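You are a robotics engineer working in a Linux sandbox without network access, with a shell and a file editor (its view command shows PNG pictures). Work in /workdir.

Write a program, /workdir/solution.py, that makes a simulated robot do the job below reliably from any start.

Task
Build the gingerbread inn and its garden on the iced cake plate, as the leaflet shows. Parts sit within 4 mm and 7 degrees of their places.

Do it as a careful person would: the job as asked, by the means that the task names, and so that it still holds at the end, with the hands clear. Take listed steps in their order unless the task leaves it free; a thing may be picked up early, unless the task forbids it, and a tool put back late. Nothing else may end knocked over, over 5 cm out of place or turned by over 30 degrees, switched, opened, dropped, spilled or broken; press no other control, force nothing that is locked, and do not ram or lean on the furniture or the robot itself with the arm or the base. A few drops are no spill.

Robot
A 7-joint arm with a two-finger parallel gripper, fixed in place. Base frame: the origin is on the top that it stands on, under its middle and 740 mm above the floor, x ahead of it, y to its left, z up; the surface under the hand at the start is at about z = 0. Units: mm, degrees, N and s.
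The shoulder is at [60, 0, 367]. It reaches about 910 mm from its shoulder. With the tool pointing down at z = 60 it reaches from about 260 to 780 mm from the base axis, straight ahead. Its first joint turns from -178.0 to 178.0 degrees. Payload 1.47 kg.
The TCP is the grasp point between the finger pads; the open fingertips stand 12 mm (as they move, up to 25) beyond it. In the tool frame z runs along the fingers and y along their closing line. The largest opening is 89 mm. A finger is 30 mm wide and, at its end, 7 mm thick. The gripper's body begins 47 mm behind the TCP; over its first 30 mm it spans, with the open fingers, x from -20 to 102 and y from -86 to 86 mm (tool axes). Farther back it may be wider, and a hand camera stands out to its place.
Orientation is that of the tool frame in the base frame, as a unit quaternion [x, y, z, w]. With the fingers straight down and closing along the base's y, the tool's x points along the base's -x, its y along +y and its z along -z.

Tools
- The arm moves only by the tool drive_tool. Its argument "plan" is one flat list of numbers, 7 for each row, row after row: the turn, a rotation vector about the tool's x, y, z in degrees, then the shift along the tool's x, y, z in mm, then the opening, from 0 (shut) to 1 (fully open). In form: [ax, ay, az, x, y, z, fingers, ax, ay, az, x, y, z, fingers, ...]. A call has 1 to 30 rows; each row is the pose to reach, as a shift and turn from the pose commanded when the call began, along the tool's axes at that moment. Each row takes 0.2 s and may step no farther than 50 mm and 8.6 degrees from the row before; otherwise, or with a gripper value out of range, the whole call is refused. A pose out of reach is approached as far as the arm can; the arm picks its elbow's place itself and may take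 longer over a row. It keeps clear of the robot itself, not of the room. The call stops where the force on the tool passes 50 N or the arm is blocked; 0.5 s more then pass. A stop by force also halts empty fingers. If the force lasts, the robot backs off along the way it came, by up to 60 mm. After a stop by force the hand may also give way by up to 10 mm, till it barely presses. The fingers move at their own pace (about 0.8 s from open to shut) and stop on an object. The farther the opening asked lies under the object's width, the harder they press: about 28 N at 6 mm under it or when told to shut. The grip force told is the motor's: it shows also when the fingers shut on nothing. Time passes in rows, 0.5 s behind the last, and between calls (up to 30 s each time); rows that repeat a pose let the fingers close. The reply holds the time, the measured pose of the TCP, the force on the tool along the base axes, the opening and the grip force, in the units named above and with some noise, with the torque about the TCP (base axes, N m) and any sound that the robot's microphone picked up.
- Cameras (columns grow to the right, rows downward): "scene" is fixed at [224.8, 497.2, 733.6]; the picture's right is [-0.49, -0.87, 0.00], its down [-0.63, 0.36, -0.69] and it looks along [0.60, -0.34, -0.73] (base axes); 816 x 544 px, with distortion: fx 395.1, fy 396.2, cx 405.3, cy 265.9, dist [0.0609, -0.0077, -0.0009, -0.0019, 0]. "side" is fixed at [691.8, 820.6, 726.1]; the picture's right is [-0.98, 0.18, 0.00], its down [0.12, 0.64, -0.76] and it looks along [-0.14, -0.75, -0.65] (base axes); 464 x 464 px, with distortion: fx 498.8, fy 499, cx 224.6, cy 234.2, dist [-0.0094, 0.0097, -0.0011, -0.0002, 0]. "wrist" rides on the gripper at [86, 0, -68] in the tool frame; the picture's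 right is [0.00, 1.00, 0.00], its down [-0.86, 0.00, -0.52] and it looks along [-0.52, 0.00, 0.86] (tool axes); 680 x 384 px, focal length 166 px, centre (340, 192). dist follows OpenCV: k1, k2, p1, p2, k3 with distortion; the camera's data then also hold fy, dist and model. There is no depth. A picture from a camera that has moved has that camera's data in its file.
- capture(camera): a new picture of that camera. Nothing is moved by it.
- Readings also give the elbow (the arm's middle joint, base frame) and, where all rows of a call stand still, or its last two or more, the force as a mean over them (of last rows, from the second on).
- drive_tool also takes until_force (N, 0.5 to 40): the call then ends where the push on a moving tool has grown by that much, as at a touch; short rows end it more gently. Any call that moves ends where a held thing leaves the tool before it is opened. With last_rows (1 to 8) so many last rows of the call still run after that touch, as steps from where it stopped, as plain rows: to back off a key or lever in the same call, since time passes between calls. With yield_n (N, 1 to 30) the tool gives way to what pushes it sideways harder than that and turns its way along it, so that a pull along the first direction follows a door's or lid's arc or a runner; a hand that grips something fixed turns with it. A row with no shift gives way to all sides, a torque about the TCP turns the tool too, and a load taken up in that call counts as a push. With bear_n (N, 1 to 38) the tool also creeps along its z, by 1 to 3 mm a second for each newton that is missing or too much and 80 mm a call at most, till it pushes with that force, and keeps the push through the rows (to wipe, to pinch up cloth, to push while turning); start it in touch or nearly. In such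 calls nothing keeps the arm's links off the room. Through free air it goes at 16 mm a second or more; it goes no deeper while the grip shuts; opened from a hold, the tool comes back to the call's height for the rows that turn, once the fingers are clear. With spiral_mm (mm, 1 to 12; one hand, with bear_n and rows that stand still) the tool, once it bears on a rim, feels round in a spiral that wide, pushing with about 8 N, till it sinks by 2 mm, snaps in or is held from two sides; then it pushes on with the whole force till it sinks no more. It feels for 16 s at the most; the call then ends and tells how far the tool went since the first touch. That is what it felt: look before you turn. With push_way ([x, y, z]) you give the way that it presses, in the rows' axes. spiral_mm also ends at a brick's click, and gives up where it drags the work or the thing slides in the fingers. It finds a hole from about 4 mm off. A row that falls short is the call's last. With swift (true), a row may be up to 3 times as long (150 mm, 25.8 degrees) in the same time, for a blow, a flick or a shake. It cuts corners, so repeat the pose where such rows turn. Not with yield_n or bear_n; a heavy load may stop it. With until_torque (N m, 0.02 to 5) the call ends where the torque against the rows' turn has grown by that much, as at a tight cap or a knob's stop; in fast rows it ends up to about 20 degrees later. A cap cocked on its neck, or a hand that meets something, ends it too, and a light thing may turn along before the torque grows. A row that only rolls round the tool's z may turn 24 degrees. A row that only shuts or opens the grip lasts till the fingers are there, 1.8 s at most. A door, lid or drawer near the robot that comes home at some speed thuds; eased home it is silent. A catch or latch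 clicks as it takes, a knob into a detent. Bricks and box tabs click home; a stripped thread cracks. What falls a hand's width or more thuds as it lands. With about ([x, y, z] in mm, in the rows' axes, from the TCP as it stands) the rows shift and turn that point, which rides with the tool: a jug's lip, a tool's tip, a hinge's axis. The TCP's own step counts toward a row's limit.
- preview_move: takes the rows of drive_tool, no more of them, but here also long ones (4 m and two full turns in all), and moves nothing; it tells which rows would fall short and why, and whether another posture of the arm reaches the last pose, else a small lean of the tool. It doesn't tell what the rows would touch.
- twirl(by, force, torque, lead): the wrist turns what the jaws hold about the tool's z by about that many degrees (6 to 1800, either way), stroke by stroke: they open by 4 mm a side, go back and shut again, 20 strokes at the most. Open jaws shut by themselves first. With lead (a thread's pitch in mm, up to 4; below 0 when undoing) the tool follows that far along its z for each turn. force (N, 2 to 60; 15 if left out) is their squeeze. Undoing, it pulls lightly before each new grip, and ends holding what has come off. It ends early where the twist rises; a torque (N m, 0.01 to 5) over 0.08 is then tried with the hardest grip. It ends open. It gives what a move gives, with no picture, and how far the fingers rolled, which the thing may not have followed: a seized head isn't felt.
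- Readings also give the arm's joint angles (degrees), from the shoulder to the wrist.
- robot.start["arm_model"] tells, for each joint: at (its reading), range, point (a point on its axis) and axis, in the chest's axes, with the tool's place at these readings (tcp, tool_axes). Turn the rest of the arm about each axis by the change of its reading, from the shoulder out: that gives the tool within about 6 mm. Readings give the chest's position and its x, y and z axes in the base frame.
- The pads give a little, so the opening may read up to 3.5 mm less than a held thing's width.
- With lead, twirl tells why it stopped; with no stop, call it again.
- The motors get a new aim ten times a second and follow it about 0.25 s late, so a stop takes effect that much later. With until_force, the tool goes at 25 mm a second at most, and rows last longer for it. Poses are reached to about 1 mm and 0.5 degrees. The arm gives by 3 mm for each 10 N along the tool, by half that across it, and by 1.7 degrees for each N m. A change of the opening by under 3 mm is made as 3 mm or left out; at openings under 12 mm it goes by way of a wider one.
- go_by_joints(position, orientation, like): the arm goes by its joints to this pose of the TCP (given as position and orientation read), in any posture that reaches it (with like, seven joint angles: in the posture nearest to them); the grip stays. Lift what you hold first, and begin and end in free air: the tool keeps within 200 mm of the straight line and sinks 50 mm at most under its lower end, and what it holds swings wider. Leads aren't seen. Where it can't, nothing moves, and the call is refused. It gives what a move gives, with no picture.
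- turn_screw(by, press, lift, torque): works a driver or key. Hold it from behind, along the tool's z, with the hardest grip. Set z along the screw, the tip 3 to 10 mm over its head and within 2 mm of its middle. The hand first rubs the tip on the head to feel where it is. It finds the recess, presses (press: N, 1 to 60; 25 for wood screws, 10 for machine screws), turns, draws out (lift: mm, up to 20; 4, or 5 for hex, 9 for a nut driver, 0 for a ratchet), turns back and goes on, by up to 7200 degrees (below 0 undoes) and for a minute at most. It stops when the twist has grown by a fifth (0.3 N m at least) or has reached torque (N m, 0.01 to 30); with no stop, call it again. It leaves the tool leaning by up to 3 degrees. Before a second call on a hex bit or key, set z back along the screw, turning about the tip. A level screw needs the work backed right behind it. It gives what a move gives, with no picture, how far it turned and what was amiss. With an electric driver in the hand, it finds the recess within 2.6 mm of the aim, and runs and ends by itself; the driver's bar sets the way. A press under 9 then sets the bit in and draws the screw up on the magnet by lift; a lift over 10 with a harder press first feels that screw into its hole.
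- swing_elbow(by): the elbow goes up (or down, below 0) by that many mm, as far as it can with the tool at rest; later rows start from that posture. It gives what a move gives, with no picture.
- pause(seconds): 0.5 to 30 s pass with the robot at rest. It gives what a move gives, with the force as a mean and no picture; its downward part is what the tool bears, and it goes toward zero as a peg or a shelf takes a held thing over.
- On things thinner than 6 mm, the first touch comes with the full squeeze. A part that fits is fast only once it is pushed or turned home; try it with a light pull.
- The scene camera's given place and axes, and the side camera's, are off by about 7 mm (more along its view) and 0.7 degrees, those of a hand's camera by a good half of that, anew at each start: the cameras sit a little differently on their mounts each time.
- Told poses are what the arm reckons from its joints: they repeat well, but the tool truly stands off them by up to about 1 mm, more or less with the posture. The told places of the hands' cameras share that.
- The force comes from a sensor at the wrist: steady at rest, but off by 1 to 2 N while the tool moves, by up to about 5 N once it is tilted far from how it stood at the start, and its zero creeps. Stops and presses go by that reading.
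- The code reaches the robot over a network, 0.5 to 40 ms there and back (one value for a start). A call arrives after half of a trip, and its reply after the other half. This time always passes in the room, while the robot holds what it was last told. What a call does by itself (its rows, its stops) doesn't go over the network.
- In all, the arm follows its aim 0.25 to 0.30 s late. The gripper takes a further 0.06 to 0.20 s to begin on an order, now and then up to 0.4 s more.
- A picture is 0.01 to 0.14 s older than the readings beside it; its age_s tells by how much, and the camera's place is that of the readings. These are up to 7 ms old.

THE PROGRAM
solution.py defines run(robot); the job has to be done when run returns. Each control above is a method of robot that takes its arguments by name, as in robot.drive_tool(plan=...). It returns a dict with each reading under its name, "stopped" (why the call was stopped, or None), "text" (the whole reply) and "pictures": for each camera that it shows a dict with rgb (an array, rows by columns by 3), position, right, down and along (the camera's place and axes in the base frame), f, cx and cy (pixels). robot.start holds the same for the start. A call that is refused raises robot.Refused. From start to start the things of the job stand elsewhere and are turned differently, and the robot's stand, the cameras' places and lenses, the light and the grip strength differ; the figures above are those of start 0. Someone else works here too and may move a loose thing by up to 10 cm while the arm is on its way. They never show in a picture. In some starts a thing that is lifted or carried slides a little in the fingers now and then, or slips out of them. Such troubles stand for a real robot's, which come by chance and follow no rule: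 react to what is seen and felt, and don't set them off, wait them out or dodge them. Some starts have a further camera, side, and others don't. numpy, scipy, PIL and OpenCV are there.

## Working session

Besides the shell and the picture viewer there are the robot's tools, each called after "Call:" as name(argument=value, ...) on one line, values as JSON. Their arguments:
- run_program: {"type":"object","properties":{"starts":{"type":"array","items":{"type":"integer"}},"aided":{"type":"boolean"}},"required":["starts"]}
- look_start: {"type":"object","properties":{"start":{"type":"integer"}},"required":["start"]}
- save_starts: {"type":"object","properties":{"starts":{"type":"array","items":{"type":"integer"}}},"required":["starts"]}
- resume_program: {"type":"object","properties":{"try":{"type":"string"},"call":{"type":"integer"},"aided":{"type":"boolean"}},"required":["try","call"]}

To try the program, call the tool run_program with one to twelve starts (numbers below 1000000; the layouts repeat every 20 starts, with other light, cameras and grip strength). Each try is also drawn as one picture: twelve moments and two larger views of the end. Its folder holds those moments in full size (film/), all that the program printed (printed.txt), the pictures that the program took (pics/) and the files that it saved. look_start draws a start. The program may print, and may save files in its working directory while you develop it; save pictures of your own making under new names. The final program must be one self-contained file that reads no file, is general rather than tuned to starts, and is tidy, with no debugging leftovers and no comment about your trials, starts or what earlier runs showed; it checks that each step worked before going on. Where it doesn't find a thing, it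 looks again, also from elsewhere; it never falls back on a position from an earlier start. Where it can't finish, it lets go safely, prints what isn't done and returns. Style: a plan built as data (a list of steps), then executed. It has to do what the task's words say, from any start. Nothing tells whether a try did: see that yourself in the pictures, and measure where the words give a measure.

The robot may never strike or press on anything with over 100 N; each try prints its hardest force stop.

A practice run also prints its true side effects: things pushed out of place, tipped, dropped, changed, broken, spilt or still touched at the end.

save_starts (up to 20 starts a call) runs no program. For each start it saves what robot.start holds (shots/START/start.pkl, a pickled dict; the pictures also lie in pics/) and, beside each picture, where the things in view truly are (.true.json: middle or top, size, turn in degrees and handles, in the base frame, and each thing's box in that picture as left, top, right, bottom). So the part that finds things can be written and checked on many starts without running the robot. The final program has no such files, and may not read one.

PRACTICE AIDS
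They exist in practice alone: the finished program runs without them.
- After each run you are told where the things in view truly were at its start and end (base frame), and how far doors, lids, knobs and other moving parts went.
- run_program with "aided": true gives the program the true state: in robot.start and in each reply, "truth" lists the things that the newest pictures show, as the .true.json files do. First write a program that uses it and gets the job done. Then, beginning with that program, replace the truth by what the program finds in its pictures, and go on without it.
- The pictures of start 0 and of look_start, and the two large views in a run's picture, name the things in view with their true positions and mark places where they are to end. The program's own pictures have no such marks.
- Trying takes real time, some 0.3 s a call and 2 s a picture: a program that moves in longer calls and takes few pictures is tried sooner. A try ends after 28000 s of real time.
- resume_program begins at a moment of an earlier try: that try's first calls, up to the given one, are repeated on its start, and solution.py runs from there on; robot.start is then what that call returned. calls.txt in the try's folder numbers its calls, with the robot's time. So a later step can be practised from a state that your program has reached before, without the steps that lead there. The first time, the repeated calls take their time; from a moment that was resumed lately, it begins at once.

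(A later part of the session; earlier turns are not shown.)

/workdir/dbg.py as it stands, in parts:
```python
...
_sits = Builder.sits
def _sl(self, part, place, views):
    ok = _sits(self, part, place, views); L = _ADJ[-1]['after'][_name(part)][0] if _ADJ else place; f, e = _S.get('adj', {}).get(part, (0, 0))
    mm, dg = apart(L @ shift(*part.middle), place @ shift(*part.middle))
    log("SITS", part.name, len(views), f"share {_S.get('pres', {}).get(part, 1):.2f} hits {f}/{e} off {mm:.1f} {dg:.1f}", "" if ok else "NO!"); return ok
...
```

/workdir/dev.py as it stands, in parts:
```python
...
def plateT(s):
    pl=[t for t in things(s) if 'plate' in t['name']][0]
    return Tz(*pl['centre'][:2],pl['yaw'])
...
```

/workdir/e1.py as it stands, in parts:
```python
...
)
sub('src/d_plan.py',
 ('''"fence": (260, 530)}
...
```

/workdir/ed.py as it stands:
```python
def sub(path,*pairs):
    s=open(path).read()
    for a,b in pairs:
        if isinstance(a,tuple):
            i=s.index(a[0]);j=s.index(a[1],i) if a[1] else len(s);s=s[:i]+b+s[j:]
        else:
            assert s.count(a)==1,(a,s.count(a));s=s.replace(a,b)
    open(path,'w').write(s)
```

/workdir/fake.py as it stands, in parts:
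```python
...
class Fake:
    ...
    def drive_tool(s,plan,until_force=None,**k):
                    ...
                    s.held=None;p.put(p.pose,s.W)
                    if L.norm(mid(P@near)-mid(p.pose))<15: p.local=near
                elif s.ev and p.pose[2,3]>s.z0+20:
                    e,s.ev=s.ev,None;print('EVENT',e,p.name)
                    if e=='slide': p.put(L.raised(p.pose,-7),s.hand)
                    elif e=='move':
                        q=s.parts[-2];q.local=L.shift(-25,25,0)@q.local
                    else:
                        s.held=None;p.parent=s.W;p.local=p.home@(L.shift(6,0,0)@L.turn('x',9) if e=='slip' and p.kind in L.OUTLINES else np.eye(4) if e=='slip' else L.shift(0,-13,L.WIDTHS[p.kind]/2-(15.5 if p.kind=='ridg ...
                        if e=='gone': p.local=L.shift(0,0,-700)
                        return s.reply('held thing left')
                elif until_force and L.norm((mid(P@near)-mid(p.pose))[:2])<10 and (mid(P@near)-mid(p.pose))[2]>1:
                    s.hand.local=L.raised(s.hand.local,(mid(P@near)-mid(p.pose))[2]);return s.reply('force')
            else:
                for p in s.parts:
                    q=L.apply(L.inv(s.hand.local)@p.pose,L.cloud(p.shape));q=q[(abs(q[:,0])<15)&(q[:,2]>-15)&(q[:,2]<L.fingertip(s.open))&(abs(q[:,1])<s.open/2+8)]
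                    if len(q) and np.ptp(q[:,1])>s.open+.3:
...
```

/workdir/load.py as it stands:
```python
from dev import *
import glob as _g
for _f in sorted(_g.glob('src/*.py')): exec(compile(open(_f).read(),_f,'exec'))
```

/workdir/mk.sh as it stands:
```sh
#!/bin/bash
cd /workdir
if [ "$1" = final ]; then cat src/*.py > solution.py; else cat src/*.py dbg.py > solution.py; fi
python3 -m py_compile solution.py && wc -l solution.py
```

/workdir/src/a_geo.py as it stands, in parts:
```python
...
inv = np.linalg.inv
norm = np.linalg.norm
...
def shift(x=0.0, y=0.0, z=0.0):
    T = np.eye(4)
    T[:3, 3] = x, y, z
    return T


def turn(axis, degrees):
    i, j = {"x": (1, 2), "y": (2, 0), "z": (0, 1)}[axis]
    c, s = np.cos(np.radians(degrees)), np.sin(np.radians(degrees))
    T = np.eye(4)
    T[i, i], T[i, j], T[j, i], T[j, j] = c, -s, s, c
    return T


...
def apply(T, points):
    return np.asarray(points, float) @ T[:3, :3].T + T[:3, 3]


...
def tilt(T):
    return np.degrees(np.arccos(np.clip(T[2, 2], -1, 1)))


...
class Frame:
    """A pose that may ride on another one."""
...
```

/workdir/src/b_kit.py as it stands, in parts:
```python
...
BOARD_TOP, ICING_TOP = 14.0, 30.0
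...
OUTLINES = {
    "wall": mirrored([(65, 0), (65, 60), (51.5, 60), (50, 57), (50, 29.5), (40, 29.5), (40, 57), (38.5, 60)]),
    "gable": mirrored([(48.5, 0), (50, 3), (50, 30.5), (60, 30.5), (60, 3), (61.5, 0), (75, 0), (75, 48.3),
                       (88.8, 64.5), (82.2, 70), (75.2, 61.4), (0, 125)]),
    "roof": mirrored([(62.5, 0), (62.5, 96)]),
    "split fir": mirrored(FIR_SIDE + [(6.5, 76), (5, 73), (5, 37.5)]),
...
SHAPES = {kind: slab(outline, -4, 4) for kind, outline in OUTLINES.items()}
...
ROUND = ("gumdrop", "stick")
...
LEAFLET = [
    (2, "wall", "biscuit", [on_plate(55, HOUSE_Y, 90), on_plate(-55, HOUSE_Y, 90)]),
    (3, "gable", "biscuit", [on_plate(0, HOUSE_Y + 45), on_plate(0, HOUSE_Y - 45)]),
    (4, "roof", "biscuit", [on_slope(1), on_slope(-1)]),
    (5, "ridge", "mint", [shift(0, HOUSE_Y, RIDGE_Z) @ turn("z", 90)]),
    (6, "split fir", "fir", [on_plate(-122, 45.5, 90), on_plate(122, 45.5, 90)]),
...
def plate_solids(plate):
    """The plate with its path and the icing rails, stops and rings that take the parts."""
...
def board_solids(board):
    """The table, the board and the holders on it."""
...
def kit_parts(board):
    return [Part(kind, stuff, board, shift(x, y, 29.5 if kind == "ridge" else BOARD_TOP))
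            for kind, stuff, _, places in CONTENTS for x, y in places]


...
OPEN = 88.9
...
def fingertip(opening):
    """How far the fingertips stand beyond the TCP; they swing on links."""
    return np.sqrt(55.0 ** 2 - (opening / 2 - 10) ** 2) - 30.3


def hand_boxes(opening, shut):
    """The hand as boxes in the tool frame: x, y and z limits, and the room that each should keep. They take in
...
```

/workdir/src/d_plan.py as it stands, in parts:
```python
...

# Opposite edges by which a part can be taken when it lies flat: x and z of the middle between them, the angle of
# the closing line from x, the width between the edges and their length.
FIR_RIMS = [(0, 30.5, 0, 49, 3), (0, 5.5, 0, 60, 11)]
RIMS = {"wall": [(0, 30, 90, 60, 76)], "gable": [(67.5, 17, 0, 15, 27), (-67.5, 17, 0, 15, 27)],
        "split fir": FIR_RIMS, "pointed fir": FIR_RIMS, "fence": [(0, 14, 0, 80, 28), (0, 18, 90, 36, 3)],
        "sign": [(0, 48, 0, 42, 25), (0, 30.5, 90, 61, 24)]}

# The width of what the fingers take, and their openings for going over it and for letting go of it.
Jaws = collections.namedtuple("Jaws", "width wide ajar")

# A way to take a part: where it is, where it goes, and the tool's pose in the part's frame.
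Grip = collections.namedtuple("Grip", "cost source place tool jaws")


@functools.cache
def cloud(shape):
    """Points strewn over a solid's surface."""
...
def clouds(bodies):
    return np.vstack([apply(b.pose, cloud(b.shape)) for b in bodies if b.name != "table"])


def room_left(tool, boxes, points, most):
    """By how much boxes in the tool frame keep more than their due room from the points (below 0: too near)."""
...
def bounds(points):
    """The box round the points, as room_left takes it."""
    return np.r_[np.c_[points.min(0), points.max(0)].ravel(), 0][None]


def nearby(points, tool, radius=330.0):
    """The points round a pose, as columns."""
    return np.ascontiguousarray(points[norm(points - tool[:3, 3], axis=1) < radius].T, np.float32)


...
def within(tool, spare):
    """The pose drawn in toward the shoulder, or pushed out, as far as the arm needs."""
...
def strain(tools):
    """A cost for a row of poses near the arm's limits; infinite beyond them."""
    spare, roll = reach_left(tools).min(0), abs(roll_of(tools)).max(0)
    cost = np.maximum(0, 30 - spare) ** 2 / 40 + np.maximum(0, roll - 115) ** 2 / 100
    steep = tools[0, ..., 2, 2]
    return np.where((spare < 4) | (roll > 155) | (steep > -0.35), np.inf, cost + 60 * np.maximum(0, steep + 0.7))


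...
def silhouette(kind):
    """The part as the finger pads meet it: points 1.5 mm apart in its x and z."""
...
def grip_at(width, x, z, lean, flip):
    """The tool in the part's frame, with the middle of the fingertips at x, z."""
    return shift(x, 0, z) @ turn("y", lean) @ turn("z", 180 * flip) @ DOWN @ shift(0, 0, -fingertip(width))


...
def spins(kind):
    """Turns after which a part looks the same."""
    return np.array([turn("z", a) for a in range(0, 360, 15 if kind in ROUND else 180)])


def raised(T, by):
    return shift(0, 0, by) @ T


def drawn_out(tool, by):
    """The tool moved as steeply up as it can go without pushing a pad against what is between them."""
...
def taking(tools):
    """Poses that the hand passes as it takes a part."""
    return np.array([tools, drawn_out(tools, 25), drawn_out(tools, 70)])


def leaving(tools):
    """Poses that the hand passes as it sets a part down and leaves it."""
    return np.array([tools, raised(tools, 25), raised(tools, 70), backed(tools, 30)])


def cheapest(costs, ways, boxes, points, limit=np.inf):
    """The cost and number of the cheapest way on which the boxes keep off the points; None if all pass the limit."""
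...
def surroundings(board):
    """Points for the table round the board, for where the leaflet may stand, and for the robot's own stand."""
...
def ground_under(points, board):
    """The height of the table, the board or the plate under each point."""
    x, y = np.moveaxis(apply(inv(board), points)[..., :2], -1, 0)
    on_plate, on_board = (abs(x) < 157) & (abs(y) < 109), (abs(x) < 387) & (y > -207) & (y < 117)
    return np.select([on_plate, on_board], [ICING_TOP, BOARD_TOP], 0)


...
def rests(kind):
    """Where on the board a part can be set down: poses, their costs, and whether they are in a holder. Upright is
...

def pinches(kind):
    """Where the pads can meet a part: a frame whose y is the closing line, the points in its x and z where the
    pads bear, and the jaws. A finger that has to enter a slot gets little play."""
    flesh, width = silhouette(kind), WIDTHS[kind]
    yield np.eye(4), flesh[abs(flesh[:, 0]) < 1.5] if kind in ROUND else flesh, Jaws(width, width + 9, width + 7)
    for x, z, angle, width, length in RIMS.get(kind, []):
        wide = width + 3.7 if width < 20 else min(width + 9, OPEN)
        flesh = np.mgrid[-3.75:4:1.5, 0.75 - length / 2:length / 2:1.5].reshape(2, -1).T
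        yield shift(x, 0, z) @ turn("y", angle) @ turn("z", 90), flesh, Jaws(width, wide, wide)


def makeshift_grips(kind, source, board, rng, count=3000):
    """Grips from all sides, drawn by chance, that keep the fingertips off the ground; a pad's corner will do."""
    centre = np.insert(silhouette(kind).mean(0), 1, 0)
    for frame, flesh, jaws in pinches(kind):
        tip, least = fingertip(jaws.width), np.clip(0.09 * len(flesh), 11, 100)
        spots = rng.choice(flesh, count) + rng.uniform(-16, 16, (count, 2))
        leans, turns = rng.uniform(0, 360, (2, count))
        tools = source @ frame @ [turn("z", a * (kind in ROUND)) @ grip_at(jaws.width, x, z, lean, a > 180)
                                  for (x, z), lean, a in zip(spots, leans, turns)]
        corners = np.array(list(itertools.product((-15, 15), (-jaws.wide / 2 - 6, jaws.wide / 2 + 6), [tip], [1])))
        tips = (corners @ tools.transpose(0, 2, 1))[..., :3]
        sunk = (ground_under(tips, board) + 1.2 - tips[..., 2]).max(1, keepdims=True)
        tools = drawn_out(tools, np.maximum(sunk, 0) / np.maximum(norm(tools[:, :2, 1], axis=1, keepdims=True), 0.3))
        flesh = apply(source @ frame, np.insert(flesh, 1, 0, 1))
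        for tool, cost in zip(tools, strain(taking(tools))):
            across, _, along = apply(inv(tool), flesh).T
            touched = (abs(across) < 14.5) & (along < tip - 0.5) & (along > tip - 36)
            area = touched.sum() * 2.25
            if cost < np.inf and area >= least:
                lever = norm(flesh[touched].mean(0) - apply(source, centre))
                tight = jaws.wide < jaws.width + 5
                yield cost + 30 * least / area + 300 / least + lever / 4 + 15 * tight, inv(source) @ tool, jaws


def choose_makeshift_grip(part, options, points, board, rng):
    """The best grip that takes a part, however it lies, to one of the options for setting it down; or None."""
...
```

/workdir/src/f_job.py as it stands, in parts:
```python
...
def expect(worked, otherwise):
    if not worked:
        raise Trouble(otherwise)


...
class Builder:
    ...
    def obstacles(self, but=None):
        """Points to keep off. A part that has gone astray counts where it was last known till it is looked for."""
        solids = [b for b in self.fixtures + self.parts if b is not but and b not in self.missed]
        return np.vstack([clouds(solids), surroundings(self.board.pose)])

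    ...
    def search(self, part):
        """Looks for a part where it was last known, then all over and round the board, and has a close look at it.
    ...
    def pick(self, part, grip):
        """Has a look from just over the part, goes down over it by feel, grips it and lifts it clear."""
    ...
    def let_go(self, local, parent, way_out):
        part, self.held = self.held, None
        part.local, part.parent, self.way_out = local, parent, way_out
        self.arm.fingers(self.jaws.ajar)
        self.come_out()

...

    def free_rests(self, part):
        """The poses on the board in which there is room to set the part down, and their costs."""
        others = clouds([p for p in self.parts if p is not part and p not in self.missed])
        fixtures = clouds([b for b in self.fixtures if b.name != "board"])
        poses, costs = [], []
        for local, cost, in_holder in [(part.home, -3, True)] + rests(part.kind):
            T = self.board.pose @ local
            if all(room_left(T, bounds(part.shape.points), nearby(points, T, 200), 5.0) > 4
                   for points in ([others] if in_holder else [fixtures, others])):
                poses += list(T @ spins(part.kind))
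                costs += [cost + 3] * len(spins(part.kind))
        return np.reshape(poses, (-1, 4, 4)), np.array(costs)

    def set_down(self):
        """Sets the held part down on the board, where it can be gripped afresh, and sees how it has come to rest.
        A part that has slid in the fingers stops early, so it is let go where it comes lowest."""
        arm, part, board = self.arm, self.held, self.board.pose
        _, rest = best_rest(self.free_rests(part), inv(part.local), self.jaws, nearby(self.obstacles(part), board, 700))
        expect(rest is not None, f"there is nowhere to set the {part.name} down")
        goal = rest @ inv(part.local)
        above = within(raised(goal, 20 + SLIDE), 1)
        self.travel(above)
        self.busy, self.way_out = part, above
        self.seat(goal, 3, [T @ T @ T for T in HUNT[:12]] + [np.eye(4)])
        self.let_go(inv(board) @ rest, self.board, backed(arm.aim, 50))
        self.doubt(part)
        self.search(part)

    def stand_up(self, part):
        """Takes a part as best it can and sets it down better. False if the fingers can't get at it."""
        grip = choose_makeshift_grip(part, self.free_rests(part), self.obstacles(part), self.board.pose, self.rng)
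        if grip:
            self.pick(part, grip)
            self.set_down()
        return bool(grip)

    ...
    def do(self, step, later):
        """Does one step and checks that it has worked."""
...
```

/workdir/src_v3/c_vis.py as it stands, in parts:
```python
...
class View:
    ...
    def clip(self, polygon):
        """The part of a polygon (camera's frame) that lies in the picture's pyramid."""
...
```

```bash
cd /workdir && python3 - <<'EOF'
from ed import sub
sub('dbg.py',("def _sl(self, part, place, views):\n    ok = _sits(self, part, place, views)","def _sl(self, part, place, views, *a):\n    ok = _sits(self, part, place, views, *a)"))
EOF
sed -i "s/\^Step/^With\\\\|^Not/" all.sh; cat all.sh; ./mk.sh && time ./all.sh 0 19
```

```text
#!/bin/bash
export OMP_NUM_THREADS=1
seq $1 $2 | awk '$1%20!=9' | xargs -P2 -I{} sh -c "python3 fake.py {} blind $3 $4 $5 2>&1 | grep '^With\|^Not\|^[0-9]* t \|Error' | uniq | tail -3 | cut -c1-170"
1855 solution.py
1 t 564 left 0 margin [ 79  40 123   4  46  75  17] J6 6 elbow 384 step 16 {} [2, 17, 2]
0 t 592 left 0 margin [115  36 125  15  62  81  17] J6 12 elbow 359 step 14 {} [6, 6, 10, 4]
2 t 572 left 0 margin [ 93  43 129   2  65  81  57] J6 2 elbow 393 step 15 {} [4, 11, 2, 6]
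3 t 575 left 0 margin [ 73  44 125   8  81  94  16] J6 17 elbow 402 step 15 {} [2]
4 t 576 left 0 margin [ 19  41  82   2 119  68  60] J6 -26 elbow 384 step 17 {} [5, 14, 13, 5, 2, 3, 3]
5 t 596 left 0 margin [64 35 80 18 94 55 16] J6 -39 elbow 354 step 15 {} [3, 12, 8, 5, 2]
6 t 581 left 0 margin [118  39 122   1  58  81  18] J6 17 elbow 379 step 16 {} [2, 6, 13, 2, 3, 2, 2]
7 t 564 left 0 margin [135  42 131   2  69  84  57] J6 0 elbow 389 step 14 {} [4, 8, 5, 6, 2]
8 t 566 left 0 margin [ 76  39 135  23  98  96  58] J6 14 elbow 382 step 13 {} [4, 2]
10 t 611 left 0 margin [66 41 73  5 98 59 17] J6 -35 elbow 384 step 14 {} [2, 10, 6, 10, 5, 2, 2, 3]
11 t 583 left 0 margin [104  38 121   7  73  83  18] J6 17 elbow 378 step 15 {} [2, 7, 4, 2, 3, 3, 5, 2]
12 t 590 left 0 margin [37 38 58  5 80 59 15] J6 -35 elbow 369 step 18 {} [10, 4, 8, 4, 4, 6, 5]
13 t 568 left 0 margin [ 79  42 134  18  91  89  17] J6 19 elbow 391 step 17 {} [2, 2, 3]
14 t 595 left 0 margin [ 58  41 120  12  84  84  56] J6 19 elbow 389 step 13 {} [3, 2, 3]
15 t 580 left 0 margin [ 65  42 128  19  94  87  17] J6 18 elbow 390 step 15 {} [2]
17 t 590 left 0 margin [ 81  38 129   4  65  81  53] J6 10 elbow 374 step 17 {} [6, 5, 11, 3]
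16 t 615 left 0 margin [60 33 87 19 76 59 46] J6 -35 elbow 348 step 14 {} [6, 6, 8, 3, 5, 8, 10, 8, 4, 2, 5, 2]
18 t 566 left 0 margin [ 71  35 113  13  80  76  47] J6 6 elbow 353 step 15 {} [2, 7, 2, 7, 6]
19 t 598 left 0 margin [66 35 76 19 98 65 17] J6 -29 elbow 356 step 14 {} [2, 13, 8, 5, 2]
real	4m19.597s
user	8m27.910s
sys	0m3.221s
```

```bash
cd /workdir && cat > gc.py <<'EOF'
import re,glob,sys,collections,numpy as np
for pat in sys.argv[1:]:
    C=collections.defaultdict(list)
    for f in glob.glob(pat):
        for l in open(f):
            if m:=re.search(r'\] pick (.*?)#\d+ c(\d+)',l): C[m[1].split()[-1] if 'gum' in m[1] else m[1]].append(int(m[2]))
    print({k:(int(np.median(v)),max(v)) for k,v in C.items()})
EOF
mv gc.py gcost.py; python3 gcost.py 'runs/01[78]*/log.txt' '/tmp/fk?/log.txt' '/tmp/fk1?/log.txt'
export OMP_NUM_THREADS=1
(time python3 fake.py 0 blind topple:1 ; grep -v '^\[.*\]     \|fit\|SEAT\|SHARES\|SITS' /tmp/fk0/log.txt | head -24 | cut -c1-190) 2>&1
```

```text
{'wall': (12, 51), 'gable': (0, 4), 'roof': (4, 22), 'ridge': (22, 38), 'split fir': (0, 6), 'pointed fir': (17, 23), 'gumdrop': (8, 23), 'sign': (4, 12), 'fence': (4, 11), 'stick': (0, 3)}
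{'wall': (12, 46), 'gable': (0, 5), 'roof': (4, 21), 'ridge': (20, 28), 'split fir': (0, 6), 'pointed fir': (17, 24), 'gumdrop': (13, 25), 'sign': (5, 15), 'fence': (4, 9), 'stick': (0, 0)}
{'wall': (12, 48), 'gable': (0, 2), 'roof': (4, 22), 'ridge': (25, 44), 'split fir': (0, 5), 'pointed fir': (17, 20), 'gumdrop': (13, 26), 'sign': (4, 14), 'fence': (4, 11), 'stick': (0, 2)}
EVENT topple wall
With 0 of 20 parts in place: the wall has left the fingers.
With 1 of 20 parts in place: no wall stood where the fingers could take it.
With 1 of 20 parts in place: no wall stood where the fingers could take it.
With 1 of 20 parts in place: no wall stood where the fingers could take it.
With 1 of 20 parts in place: no wall stood where the fingers could take it.
With 1 of 20 parts in place: no wall stood where the fingers could take it.
With 1 of 20 parts in place: no wall stood where the fingers could take it.
With 1 of 20 parts in place: no wall stood where the fingers could take it.
With 1 of 20 parts in place: no wall stood where the fingers could take it.
Not done: wall (step 2), gable (step 3), gable (step 3), roof (step 4), roof (step 4), ridge (step 5), split fir (step 6), split fir (step 6), pointed fir (step 7), pointed fir (step 7), gumdrop (step 8), gumdrop (step 8), gumdrop (step 8), gumdrop (step 8), sign (step 9), fence (step 10), fence (step 10), stick (step 11), stick (step 11)
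0 t 211 left 19 margin [115  36 125  41  95  88  17] J6 36 elbow 359 step 12 {} [6, 6, 4]

real	0m16.113s
user	0m16.051s
sys	0m0.060s
[  0    0.0] survey 
[  3   15.1] DETOUR 6 direct 37 best 4 0.4s
[  6   26.3] DETOUR 6 direct 7 best 4 0.3s
[ 15   41.5] pick wall#0 c30 w8.0 tool[ 64.5   0.  168.   16.3  -0.   56.4] lean 42->42 to [ -0.   -0.  -90.   55.   35.5  30. ]
[ 22   58.1] !! TROUBLE in pick the wall has left the fingers
[ 22   58.1] doubt wall#0
[ 22   58.1] search wall#0
[ 29   73.5] recognise wall#0 
[ 35   86.0] recognise wall#0 
[ 35   86.0] review
[ 35   86.0] stand_up wall#0
[ 35   86.0] pick wall#1 c37 w8.0 tool[ 46.6   0.  173.9  66.2  -0.   44.4] lean 30->30 to [ -0.   -0.  -90.   55.   35.5  30. ]
[ 41   97.3] put wall@[55.  35.5] c37 w8.0 tool[ 46.6   0.  173.9  66.2  -0.   44.4] lean 30->30 to [ -0.   -0.  -90.   55.   35.5  30. ]
[ 50  111.3] stand_up wall#0
[ 50  111.3] stand_up wall#0
[ 50  111.3] review
[ 52  123.9] DETOUR 4 direct 4 best 2 0.3s
[ 57  133.7] stand_up wall#0
[ 57  133.7] stand_up wall#0
[ 57  133.7] review
[ 63  145.8] stand_up wall#0
[ 63  145.8] stand_up wall#0
[ 63  145.8] review
[ 69  157.9] stand_up wall#0
```

```bash
cd /workdir && python3 - <<'EOF'
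from ed import sub
sub('src/d_plan.py',
(('# Opposite edges by which','# The width of what the fingers take'),'''# Opposite edges by which a part can be taken when it lies flat: x and z of the middle between them, the angle of
# the closing line from x, the width between the edges, their length, and the play that the open fingers can have.
FIR_RIMS = [(0, 30.5, 0, 49, 3, 9), (0, 5.5, 0, 60, 11, 9)]
RIMS = {
    "wall": [(0, 30, 90, 60, 76, 9), (58, 30, 90, 60, 13, 9), (-58, 30, 90, 60, 13, 9), (0, 43, 0, 80, 27, 3.7),
             (57.5, 43, 0, 15, 27, 3.7), (-57.5, 43, 0, 15, 27, 3.7)],
    "gable": [(67.5, 17, 0, 15, 27, 3.7), (-67.5, 17, 0, 15, 27, 3.7)],
    "split fir": FIR_RIMS,
    "pointed fir": FIR_RIMS,
    "fence": [(0, 14, 0, 80, 28, 8.9), (0, 18, 90, 36, 3, 9), (32, 18, 90, 36, 3, 9), (-32, 18, 90, 36, 3, 9)],
    "sign": [(0, 48, 0, 42, 25, 9), (0, 30.5, 90, 61, 24, 9)],
}

'''),
('''    pads bear, and the jaws. A finger that has to enter a slot gets little play."""''','''    pads bear, and the jaws."""'''),
('''    for x, z, angle, width, length in RIMS.get(kind, []):
        wide = width + 3.7 if width < 20 else min(width + 9, OPEN)
''','''    for x, z, angle, width, length, play in RIMS.get(kind, []):
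'''),
('Jaws(width, wide, wide)','Jaws(width, width + play, width + play)'))
sub('fake.py',('L.shift(0,-13,','L.shift(0,-26,'))
EOF
./mk.sh; export OMP_NUM_THREADS=1
cat > lg.sh <<'EOF'
#!/bin/bash
grep -v '^\[.*\]     \|  fit\|SEAT\|SHARES\|SITS.* $\|DETOUR\|recognise\|\] put\|doubt' $1 | cut -c1-${2:-170}
EOF
chmod +x lg.sh
(time python3 fake.py 0 blind topple:2 topple:6 ; ./lg.sh /tmp/fk0/log.txt | head -40) 2>&1 | cut -c1-170 &
(time python3 fake.py 1 blind topple:7 topple:10 topple:16 topple:22 topple:25 topple:29; ./lg.sh /tmp/fk1/log.txt | grep -A1 stand_up | grep -v '^--' | head -40) > /tmp/o1 2>&1; wait; cut -c1-170 /tmp/o1
```

```text
1860 solution.py
EVENT topple wall
With 1 of 20 parts in place: the wall has left the fingers.
EVENT topple wall
With 1 of 20 parts in place: the wall has left the fingers.
With 1 of 20 parts in place: no wall stood where the fingers could take it.
With 1 of 20 parts in place: no wall stood where the fingers could take it.
With 1 of 20 parts in place: no wall stood where the fingers could take it.
With 1 of 20 parts in place: no wall stood where the fingers could take it.
With 1 of 20 parts in place: no wall stood where the fingers could take it.
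With 1 of 20 parts in place: no wall stood where the fingers could take it.
With 1 of 20 parts in place: no wall stood where the fingers could take it.
With 1 of 20 parts in place: no wall stood where the fingers could take it.
Not done: wall (step 2), gable (step 3), gable (step 3), roof (step 4), roof (step 4), ridge (step 5), split fir (step 6), split fir (step 6), pointed fir (step 7), point
0 t 2659 left 19 margin [96 36 92 38 95 83 17] J6 4 elbow 359 step 13 {} [6, 6, 4, 2, 2, 2, 2, 3, 4, 3, 4, 3, 2, 2, 2, 4, 2, 2, 4, 4, 5, 2, 2, 3, 3, 3]

real	2m6.423s
user	2m5.556s
sys	0m0.112s
[  0    0.0] survey 
[ 15   41.5] pick wall#0 c30 w8.0 tool[ 64.5   0.  168.   16.3  -0.   56.4] lean 42->42 to [ -0.   -0.  -90.   55.   35.5  30. ]
[ 31   71.7] pick wall#1 c37 w8.0 tool[ 46.6   0.  173.9  66.2  -0.   44.4] lean 30->30 to [ -0.   -0.  -90.  -55.   35.5  30. ]
[ 37   84.2] !! TROUBLE in pick the wall has left the fingers
[ 37   84.2] search wall#1
[ 50  111.9] review
[ 58  138.2] stand_up wall#1
[ 58  138.2] pick wall#1 c118 w60 tool[-85.   35.1 -35.1  64.5  22.6  30. ] lean 45->45 to [   0.  -90.    0. -250. -166.   79.]
[ 65  155.4] set_down
[ 69  169.6] search wall#1
[ 81  195.2] stand_up wall#1
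[ 81  195.2] pick wall#1 c76 w8.0 tool[166.8   0.   67.6  18.3   0.    2.7] lean 46->46 to [   0.  -90.    0. -250. -166.   79.]
[ 88  213.8] set_down
[ 92  224.4] search wall#1
[104  249.8] stand_up wall#1
[104  249.8] pick wall#1 c77 w8.0 tool[165.9   0.   69.8  27.3   0.   11.5] lean 44->44 to [   0.  -90.    0. -250. -114.   79.]
[110  262.5] set_down
[114  273.3] search wall#1
[126  298.7] stand_up wall#1
[126  298.7] pick wall#1 c75 w8.0 tool[  0.  135.3  -0.   26.2   0.   12.1] lean 45->45 to [   0.  -90.    0. -250. -114.   79.]
[132  314.2] !! TROUBLE in pick the wall has left the fingers
[132  314.2] !! TROUBLE in stand_up the wall has left the fingers
[132  314.2] search wall#1
[145  343.1] review
[152  362.9] stand_up wall#1
[152  362.9] pick wall#1 c118 w60 tool[-84.9  35.3 -35.3  65.9  22.6  30. ] lean 45->45 to [   0.  -90.    0. -250. -166.   79.]
[159  378.3] set_down
[165  402.1] search wall#1
[177  428.1] stand_up wall#1
[177  428.1] pick wall#1 c77 w8.0 tool[ -0.  134.3  -0.   26.7   0.   12. ] lean 44->44 to [   0.  -90.    0. -250. -114.   79.]
[183  441.4] set_down
[187  452.0] search wall#1
[199  477.8] stand_up wall#1
[199  477.8] pick wall#1 c77 w8.0 tool[166.3   0.   68.8  33.    0.   16.8] lean 45->45 to [   0.  -90.    0. -250. -114.   79.]
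[206  496.2] set_down
[210  506.6] search wall#1
[222  531.8] stand_up wall#1
[222  531.8] pick wall#1 c75 w8.0 tool[ -0.  129.4  -0.   24.1   0.    7.3] lean 39->39 to [   0.  -90.    0. -250. -114.   79.]
[228  547.3] set_down
[232  557.9] search wall#1
EVENT topple ridge
With 6 of 20 parts in place: the ridge has left the fingers.
EVENT topple split fir
With 7 of 20 parts in place: the split fir has left the fingers.
EVENT topple split fir
With 8 of 20 parts in place: the split fir has left the fingers.
With 8 of 20 parts in place: no split fir stood where the fingers could take it.
EVENT topple split fir
With 8 of 20 parts in place: the split fir has left the fingers.
EVENT topple split fir
With 8 of 20 parts in place: the split fir has left the fingers.
EVENT topple split fir
With 8 of 20 parts in place: the split fir has left the fingers.
With 8 of 20 parts in place: no split fir stood where the fingers could take it.
1 t 3003 left 0 margin [ 67  38 107   4  46  35  17] J6 -59 elbow 370 step 27 {} [2, 17, 2, 5, 2, 5, 5, 4, 2, 5, 4, 3, 4, 7, 2, 4, 2, 2, 4, 2, 2, 4, 2, 3, 4, 4, 6, 7, 5, 

real	1m21.792s
user	1m21.550s
sys	0m0.180s
[136  257.2] stand_up ridge#15
[136  257.2] pick ridge#15 c47 w10.0 tool[-69.2  -0.  166.2 -13.7   0.   24.1] lean 45->45 to [   0.     0.     0.   285.  -155.    29.5]
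[202  404.1] stand_up split fir#6
[202  404.1] pick split fir#6 c169 w60 tool[-58.7 -58.7 -75.4   0.   21.2  -3.3] lean 14->14 to [  26.8 -112.4 -112.4 -191.9 -141.1   18. ]
[279  502.5] stand_up split fir#6
[279  502.5] pick split fir#6 c168 w60 tool[-53.7 -53.7 -77.9   0.   22.1  -1.3] lean 21->21 to [  26.8 -112.4 -112.4 -191.9 -141.1   18. ]
[354  591.1] stand_up split fir#6
[354  591.1] pick split fir#6 c165 w60 tool[-66.  -66.  -71.4   0.   19.2  -4.5] lean 5->5 to [  26.8 -112.4 -112.4 -191.9 -141.1   18. ]
[429  678.9] stand_up split fir#6
[429  678.9] pick split fir#6 c166 w60 tool[-64.9 -64.9 -72.    0.   19.6  -5.4] lean 6->6 to [  26.8 -112.4 -112.4 -191.9 -141.1   18. ]
[521  799.4] stand_up split fir#6
[521  799.4] pick split fir#6 c165 w60 tool[-66.4 -66.4 -71.1  -0.   19.1  -4. ] lean 4->4 to [  26.8 -112.4 -112.4 -191.9 -141.1   18. ]
[579  844.1] !! TROUBLE in stand_up the split fir has left the fingers
[579  844.1] search split fir#6
[600  900.1] stand_up split fir#6
[600  900.1] pick split fir#6 c180 w60 tool[-53.9 -53.9 -77.8   0.   22.2  -2. ] lean 21->21 to [  26.8 -112.4 -112.4 -191.9 -141.1   18. ]
[676  996.0] stand_up split fir#6
[676  996.0] pick split fir#6 c165 w60 tool[-70.  -70.  -68.8  -0.   18.4  -5.3] lean 1->1 to [  26.8 -112.4 -112.4 -191.9 -141.1   18. ]
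[752 1087.7] stand_up split fir#6
[752 1087.7] pick split fir#6 c165 w60 tool[-68.7 -68.7 -69.6   0.   18.3  -5.7] lean 1->1 to [  26.8 -112.4 -112.4 -191.9 -141.1   18. ]
[827 1177.1] stand_up split fir#6
[827 1177.1] pick split fir#6 c164 w60 tool[-69.  -69.  -69.5   0.   19.4  -5.8] lean 0->0 to [  26.8 -112.4 -112.4 -191.9 -141.1   18. ]
[902 1265.5] stand_up split fir#6
[902 1265.5] pick split fir#6 c164 w60 tool[-70.5 -70.5 -68.5  -0.   18.6  -4.9] lean 2->2 to [  26.8 -112.4 -112.4 -191.9 -141.1   18. ]
[999 1411.6] stand_up split fir#6
[999 1411.6] pick split fir#6 c163 w60 tool[-69.3 -69.3 -69.3   0.   18.1  -4.1] lean 0->0 to [  26.8 -112.4 -112.4 -191.9 -141.1   18. ]
[1057 1458.5] !! TROUBLE in stand_up the split fir has left the fingers
[1057 1458.5] search split fir#6
[1078 1516.5] stand_up split fir#6
[1078 1516.5] pick split fir#6 c176 w60 tool[-55.1 -55.1 -77.2   0.   21.9  -2.7] lean 19->19 to [  26.8 -112.4 -112.4 -191.9 -141.1   18. ]
[1156 1616.2] stand_up split fir#6
[1156 1616.2] pick split fir#6 c164 w60 tool[-71.4 -71.4 -67.9   0.   18.9  -5. ] lean 3->3 to [  26.8 -112.4 -112.4 -191.9 -141.1   18. ]
[1231 1704.2] stand_up split fir#6
[1231 1704.2] pick split fir#6 c166 w60 tool[-68.  -68.  -70.1   0.   18.6  -6.8] lean 2->2 to [  26.8 -112.4 -112.4 -191.9 -141.1   18. ]
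[1289 1750.5] !! TROUBLE in stand_up the split fir has left the fingers
[1289 1750.5] search split fir#6
[1310 1806.5] stand_up split fir#6
[1310 1806.5] pick split fir#6 c169 w60 tool[-58.5 -58.5 -75.5   0.   21.2  -2.1] lean 14->14 to [  26.8 -112.4 -112.4 -191.9 -141.1   18. ]
[1387 1903.5] stand_up split fir#6
[1387 1903.5] pick split fir#6 c109 w49 tool[-41.2 -41.2 -83.   -0.   24.4  36.3] lean 37->53 to [   0.    0.  180. -280. -114.   22.]
```

```bash
cd /workdir && python3 - <<'EOF'
from ed import sub
sub('src/d_plan.py',
(('@functools.cache\ndef rests(kind):','def pinches(kind):'),'''def free_rests(part, others, fixtures, board, rng):
    """Where on the board there is room to set a part down, as two lists of costs and poses: upright, at best in
    a holder, or else lying or on its end. others and fixtures are points of the other parts and of the rest."""
    kind, points = part.kind, part.shape.points

    def free(cost, T, *clouds):
        room = all(room_left(board @ T, bounds(points), nearby(c, board @ T, 200), 7.0) > 6 for c in clouds)
        return [(cost, pose) for pose in board @ T @ spins(kind)] if room else []

    def resting(spot, attitude):
        return raised(spot @ attitude @ shift(*-part.middle), -apply(attitude, points - part.middle)[:, 2].min())

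    holders = [p.home for p in kit_parts(None) if p.kind == kind or (kind in OUTLINES and p.kind in OUTLINES)]
    upright, anyhow = free(0, part.home, others), []
    for T in holders:
        upright += free(4, T, others) + free(30, raised(T, 8), others)
    attitudes = [turn("x", 90)] + [turn("y", 90)] * (kind in ("wall", "fence"))
    for x, y, yaw in rng.uniform((-340, -190, 0), (340, 100, 360), (40 if kind in ROUND else 600, 3)):
        spot = shift(x, y, BOARD_TOP) @ turn("z", yaw)
        upright += free(20, spot, fixtures, others) * (kind != "ridge")
        anyhow += [rest for attitude in attitudes for rest in free(100, resting(spot, attitude), fixtures, others)]
    return upright, [anyhow[n] for n in rng.permutation(len(anyhow))]


def best_rest(grips, rests, points):
    """Of the grips, the one that does best with one of the rests as its place; or None."""
    best, limit = None, np.inf
    costs, poses = np.array([cost for cost, _ in rests]), np.reshape([pose for _, pose in rests], (-1, 4, 4))
    for grip in sorted(grips, key=lambda grip: grip.cost):
        if grip.cost + costs.min(initial=np.inf) >= limit:
            break
        ways, boxes = leaving(poses @ grip.tool), hand_boxes(grip.jaws.ajar, grip.jaws.width)
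        cost, n = cheapest(grip.cost + costs + strain(ways), ways, boxes, points, limit)
        if n is not None:
            best, limit = grip._replace(cost=cost, place=poses[n]), cost
    return best


'''),
(('def makeshift_grips(',None),'''def makeshift_grips(kind, source, pinch, points, board, rng):
    """Grips from any side, drawn by chance, that keep off the ground and the points; a pad's corner will do."""
    frame, flesh, jaws = pinch
    tip, least, boxes = fingertip(jaws.width), np.clip(0.09 * len(flesh), 11, 100), hand_boxes(jaws.wide, jaws.width + 2.2)
    spots = rng.choice(flesh, 3000) + rng.uniform(-16, 16, (3000, 2))
    tools = source @ frame @ [turn("z", spin * (kind in ROUND)) @ grip_at(jaws.width, x, z, lean, spin > 180)
                              for (x, z), (lean, spin) in zip(spots, rng.uniform(0, 360, spots.shape))]
    corners = np.array(list(itertools.product((-15, 15), (-jaws.wide / 2 - 6, jaws.wide / 2 + 6), [tip], [1])))
    tips = (corners @ tools.transpose(0, 2, 1))[..., :3]
    sunk = np.maximum(ground_under(tips, board) + 1.2 - tips[..., 2], 0).max(1, keepdims=True)
    tools = drawn_out(tools, sunk / np.maximum(norm(tools[:, :2, 1], axis=1, keepdims=True), 0.3))
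    centre = apply(source, np.insert(silhouette(kind).mean(0), 1, 0))
    flesh, strains = apply(source @ frame, np.insert(flesh, 1, 0, 1)), strain(taking(tools))
    for tool, cost in zip(tools[strains < np.inf], strains[strains < np.inf]):
        across, _, along = apply(inv(tool), flesh).T
        touched = (abs(across) < 14.5) & (along < tip - 0.5) & (along > tip - 36)
        area = touched.sum() * 2.25
        if area >= least and all(room_left(T, boxes, points, 1.0) >= 0 for T in taking(tool)):
            lever, tight = norm(flesh[touched].mean(0) - centre), jaws.wide < jaws.width + 5
            yield Grip(cost + 30 * least / area + 300 / least + lever / 4 + 40 * tight, source, None, inv(source) @ tool, jaws)


def choose_rescue(kind, source, upright, anyhow, points, board, rng):
    """The best grip that takes a part, however it lies, to an upright rest; failing that, to another rest from
    which it can then be stood up; or None."""
    def with_sequel(grip):
        sequel = choose_rescue(kind, grip.place, upright, [], points, board, rng)
        return grip.cost + (sequel.cost if sequel else 500)

    before = nearby(np.vstack([points, apply(source, cloud(SHAPES[kind]))]), source, 400)
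    after = nearby(points, board, 700)
    grips = [grip for pinch in pinches(kind)
             for grip in itertools.islice(makeshift_grips(kind, source, pinch, before, board, rng), 150)]
    stages = filter(None, (best_rest(grips, [rest], after) for rest in anyhow[:200]))
    return best_rest(grips, upright, after) or min(itertools.islice(stages, 12), key=with_sequel, default=None)
'''))
sub('src/f_job.py',
(('    def free_rests(self, part):','        above = within(raised(goal, 20'),'''    def rests(self, part):
        others = clouds([p for p in self.parts if p is not part and p not in self.missed])
        return free_rests(part, others, clouds([b for b in self.fixtures if b.name != "board"]), self.board.pose, self.rng)

    def set_down(self, grip=None):
        """Sets the held part down on the board, where it can be gripped afresh, and sees how it has come to rest.
        A part that has slid in the fingers stops early, so it is let go where it comes lowest."""
        arm, part, board = self.arm, self.held, self.board.pose
        grip = grip or best_rest([Grip(0, None, None, inv(part.local), self.jaws)], sum(self.rests(part), []),
                                 nearby(self.obstacles(part), board, 700))
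        expect(grip, f"there is nowhere to set the {part.name} down")
        goal = grip.place @ inv(part.local)
'''),
('self.let_go(inv(board) @ rest,','self.let_go(inv(board) @ grip.place,'),
('''        grip = choose_makeshift_grip(part, self.free_rests(part), self.obstacles(part), self.board.pose, self.rng)
        if grip:
            self.pick(part, grip)
            self.set_down()''','''        grip = choose_rescue(part.kind, part.pose, *self.rests(part), self.obstacles(part), self.board.pose, self.rng)
        if grip:
            self.pick(part, grip)
            self.set_down(grip)'''))
EOF
cat > rs.py <<'EOF'
# planner test on random lying poses
from load import *
import time
np.set_printoptions(precision=0,suppress=True)
rng=np.random.default_rng(int(sys.argv[1]))
for kind in sys.argv[2:]:
  out=[]
  for trial in range(6):
    N=int(rng.choice([n for n in range(20) if n!=9]));B=Frame(plateT(N));fix=board_solids(B)+plate_solids(B);parts=kit_parts(B)
    used=set()
    for _,k,st,pl in LEAFLET:
        if k==kind:break
        for T in pl:
            p=next(p for p in parts if (p.kind,p.stuff)==(k,st) and p not in used);used.add(p);p.local=T
    part=next(p for p in parts if p.kind==kind)
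    others=clouds([p for p in parts if p is not part]);fx=clouds([b for b in fix if b.name!='board']);pts=np.vstack([clouds(fix),others,surroundings(B.pose)])
    up,an=free_rests(part,others,fx,B.pose,rng);ly=[T for c,T in an if abs(T[2,0])<.5 or kind in ROUND]
    if not ly: out.append('noroom');continue
    T=ly[0];t=time.time();s=''
    for i in range(4):
        g=choose_rescue(kind,T,*free_rests(part,others,fx,B.pose,rng),pts,B.pose,rng)
        if not g: s+='X';break
        s+=f'c{g.cost:.0f}w{g.jaws.width:.0f}({180-tilt(g.source@g.tool):.0f},{180-tilt(g.place@g.tool):.0f})';T=g.place
        if tilt(T)<1:break
    out.append(f'{s} {time.time()-t:.0f}s')
  print(kind,len(up),len(an),' | '.join(out),flush=True)
EOF
./mk.sh; export OMP_NUM_THREADS=1; python3 rs.py 0 wall gable ridge gumdrop > /tmp/o1 2>&1 & python3 rs.py 1 "split fir" "pointed fir" sign fence stick; wait; cat /tmp/o1
```

```text
1862 solution.py
Traceback (most recent call last):
  File "/workdir/rs.py", line 5, in <module>
    rng=np.random.default_rng(int(sys.argv[1]))
                                  ^^^
NameError: name 'sys' is not defined. Did you forget to import 'sys'?Traceback (most recent call last):
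  File "/workdir/rs.py", line 5, in <module>
    rng=np.random.default_rng(int(sys.argv[1]))
                                  ^^^
NameError: name 'sys' is not defined. Did you forget to import 'sys'?
```

```bash
cd /workdir && sed -i 's/^import time/import time,sys/' rs.py; export OMP_NUM_THREADS=1; timeout 560 python3 rs.py 0 wall gable ridge gumdrop > /tmp/o1 2>&1 & timeout 560 python3 rs.py 1 "split fir" "pointed fir" sign fence stick; wait; cat /tmp/o1
```

```text
wall 54 138 noroom | noroom | noroom | noroom | noroom | noroom
gable 62 0 noroom | noroom | noroom | noroom | noroom | noroom
ridge 6 110 X 1s | X 1s | X 1s | X 1s | X 1s | X 1s
Traceback (most recent call last):
  File "/workdir/rs.py", line 21, in <module>
    g=choose_rescue(kind,T,*free_rests(part,others,fx,B.pose,rng),pts,B.pose,rng)
  File "src/d_plan.py", line 379, in choose_rescue
    return best_rest(grips, upright, after) or min(itertools.islice(stages, 12), key=with_sequel, default=None)
           ~~~~~~~~~^^^^^^^^^^^^^^^^^^^^^^^
  File "src/d_plan.py", line 326, in best_rest
    if grip.cost + costs.min(initial=np.inf) >= limit:
                   ~~~~~~~~~^^^^^^^^^^^^^^^^
OverflowError: cannot convert float infinity to integerTraceback (most recent call last):
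  File "/workdir/rs.py", line 21, in <module>
    g=choose_rescue(kind,T,*free_rests(part,others,fx,B.pose,rng),pts,B.pose,rng)
  File "src/d_plan.py", line 379, in choose_rescue
    return best_rest(grips, upright, after) or min(itertools.islice(stages, 12), key=with_sequel, default=None)
           ~~~~~~~~~^^^^^^^^^^^^^^^^^^^^^^^
  File "src/d_plan.py", line 326, in best_rest
    if grip.cost + costs.min(initial=np.inf) >= limit:
                   ~~~~~~~~~^^^^^^^^^^^^^^^^
    return umr_minimum(a, axis, None, out, keepdims, initial, where)
OverflowError: cannot convert float infinity to integer
```

```bash
cd /workdir && python3 - <<'EOF'
from ed import sub
sub('src/d_plan.py',('np.array([cost for cost, _ in rests])','np.array([cost for cost, _ in rests], float)'),('attitudes = [turn("x", 90)] +','attitudes = [turn("x", 90 * (kind != "ridge"))] +'))
EOF
export OMP_NUM_THREADS=1; timeout 560 python3 rs.py 0 ridge gumdrop stick > /tmp/o1 2>&1 & timeout 560 python3 rs.py 1 "split fir" "pointed fir" sign fence; wait; cat /tmp/o1
python3 - <<'EOF'
import cv2,glob,numpy as np
fs=[sorted(glob.glob(f'/workdir/shots/{n}/pics/*scene.png'))[0] for n in (0,3,6,12,15,18)]
im=[cv2.resize(cv2.imread(f),(544,363)) for f in fs]
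cv2.imwrite('/workdir/v/a.png',np.vstack([np.hstack(im[:3]),np.hstack(im[3:])]))
EOF
```

```text
split fir 186 12 X 1s | c52w49(43,47) 2s | c63w49(48,42) 3s | X 1s | c149w49(15,15)c50w49(46,44) 10s | X 1s
pointed fir 248 8 X 1s | X 1s | c60w49(44,46) 1s | c152w49(29,29)c148w49(4,4)c149w49(16,16)c75w49(35,55) 11s | c143w60(6,6)c76w49(34,56) 3s | c149w60(14,14)c60w49(43,47) 6s
sign 418 128 c136w61(27,27)c41w42(48,42) 14s | X 1s | c48w42(39,51) 3s | c133w61(5,5)c43w42(42,48) 16s | c78w42(29,61) 3s | c63w42(38,52) 1s
fence 244 446 c74w80(25,65) 3s | c161w36(31,59)c29w8(40,50) 46s | c45w80(55,35) 3s | c148w36(42,48)c26w8(53,37) 35s | c166w36(53,37)c26w8(49,41) 36s | c132w80(0,0)c78w80(22,68) 37s
ridge 6 98 c45w10(38,38) 1s | c43w10(46,46) 1s | c27w10(2,2) 1s | c56w10(43,43) 1s | c52w10(44,44) 1s | X 1s
gumdrop 240 168 c139w18(31,31)c136w18(18,3)c86w18(59,31) 21s | c91w18(51,39) 2s | c142w18(43,43)c137w18(19,12)c141w18(39,38)c139w18(30,29) 32s | c144w18(14,4)c94w18(30,60) 17s | c139w18(13,13)c146w18(19,19)c100w18(25,65) 27s | c151w18(15,9)c140w18(14,14)c85w18(54,36) 25s
stick 408 312 c150w9(8,8)c95w9(50,40) 5s | c71w9(22,68) 0s | X 0s | c138w9(7,8)c85w9(24,66) 2s | c81w9(30,60) 0s | c158w9(6,6)c59w9(47,43) 4s
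```

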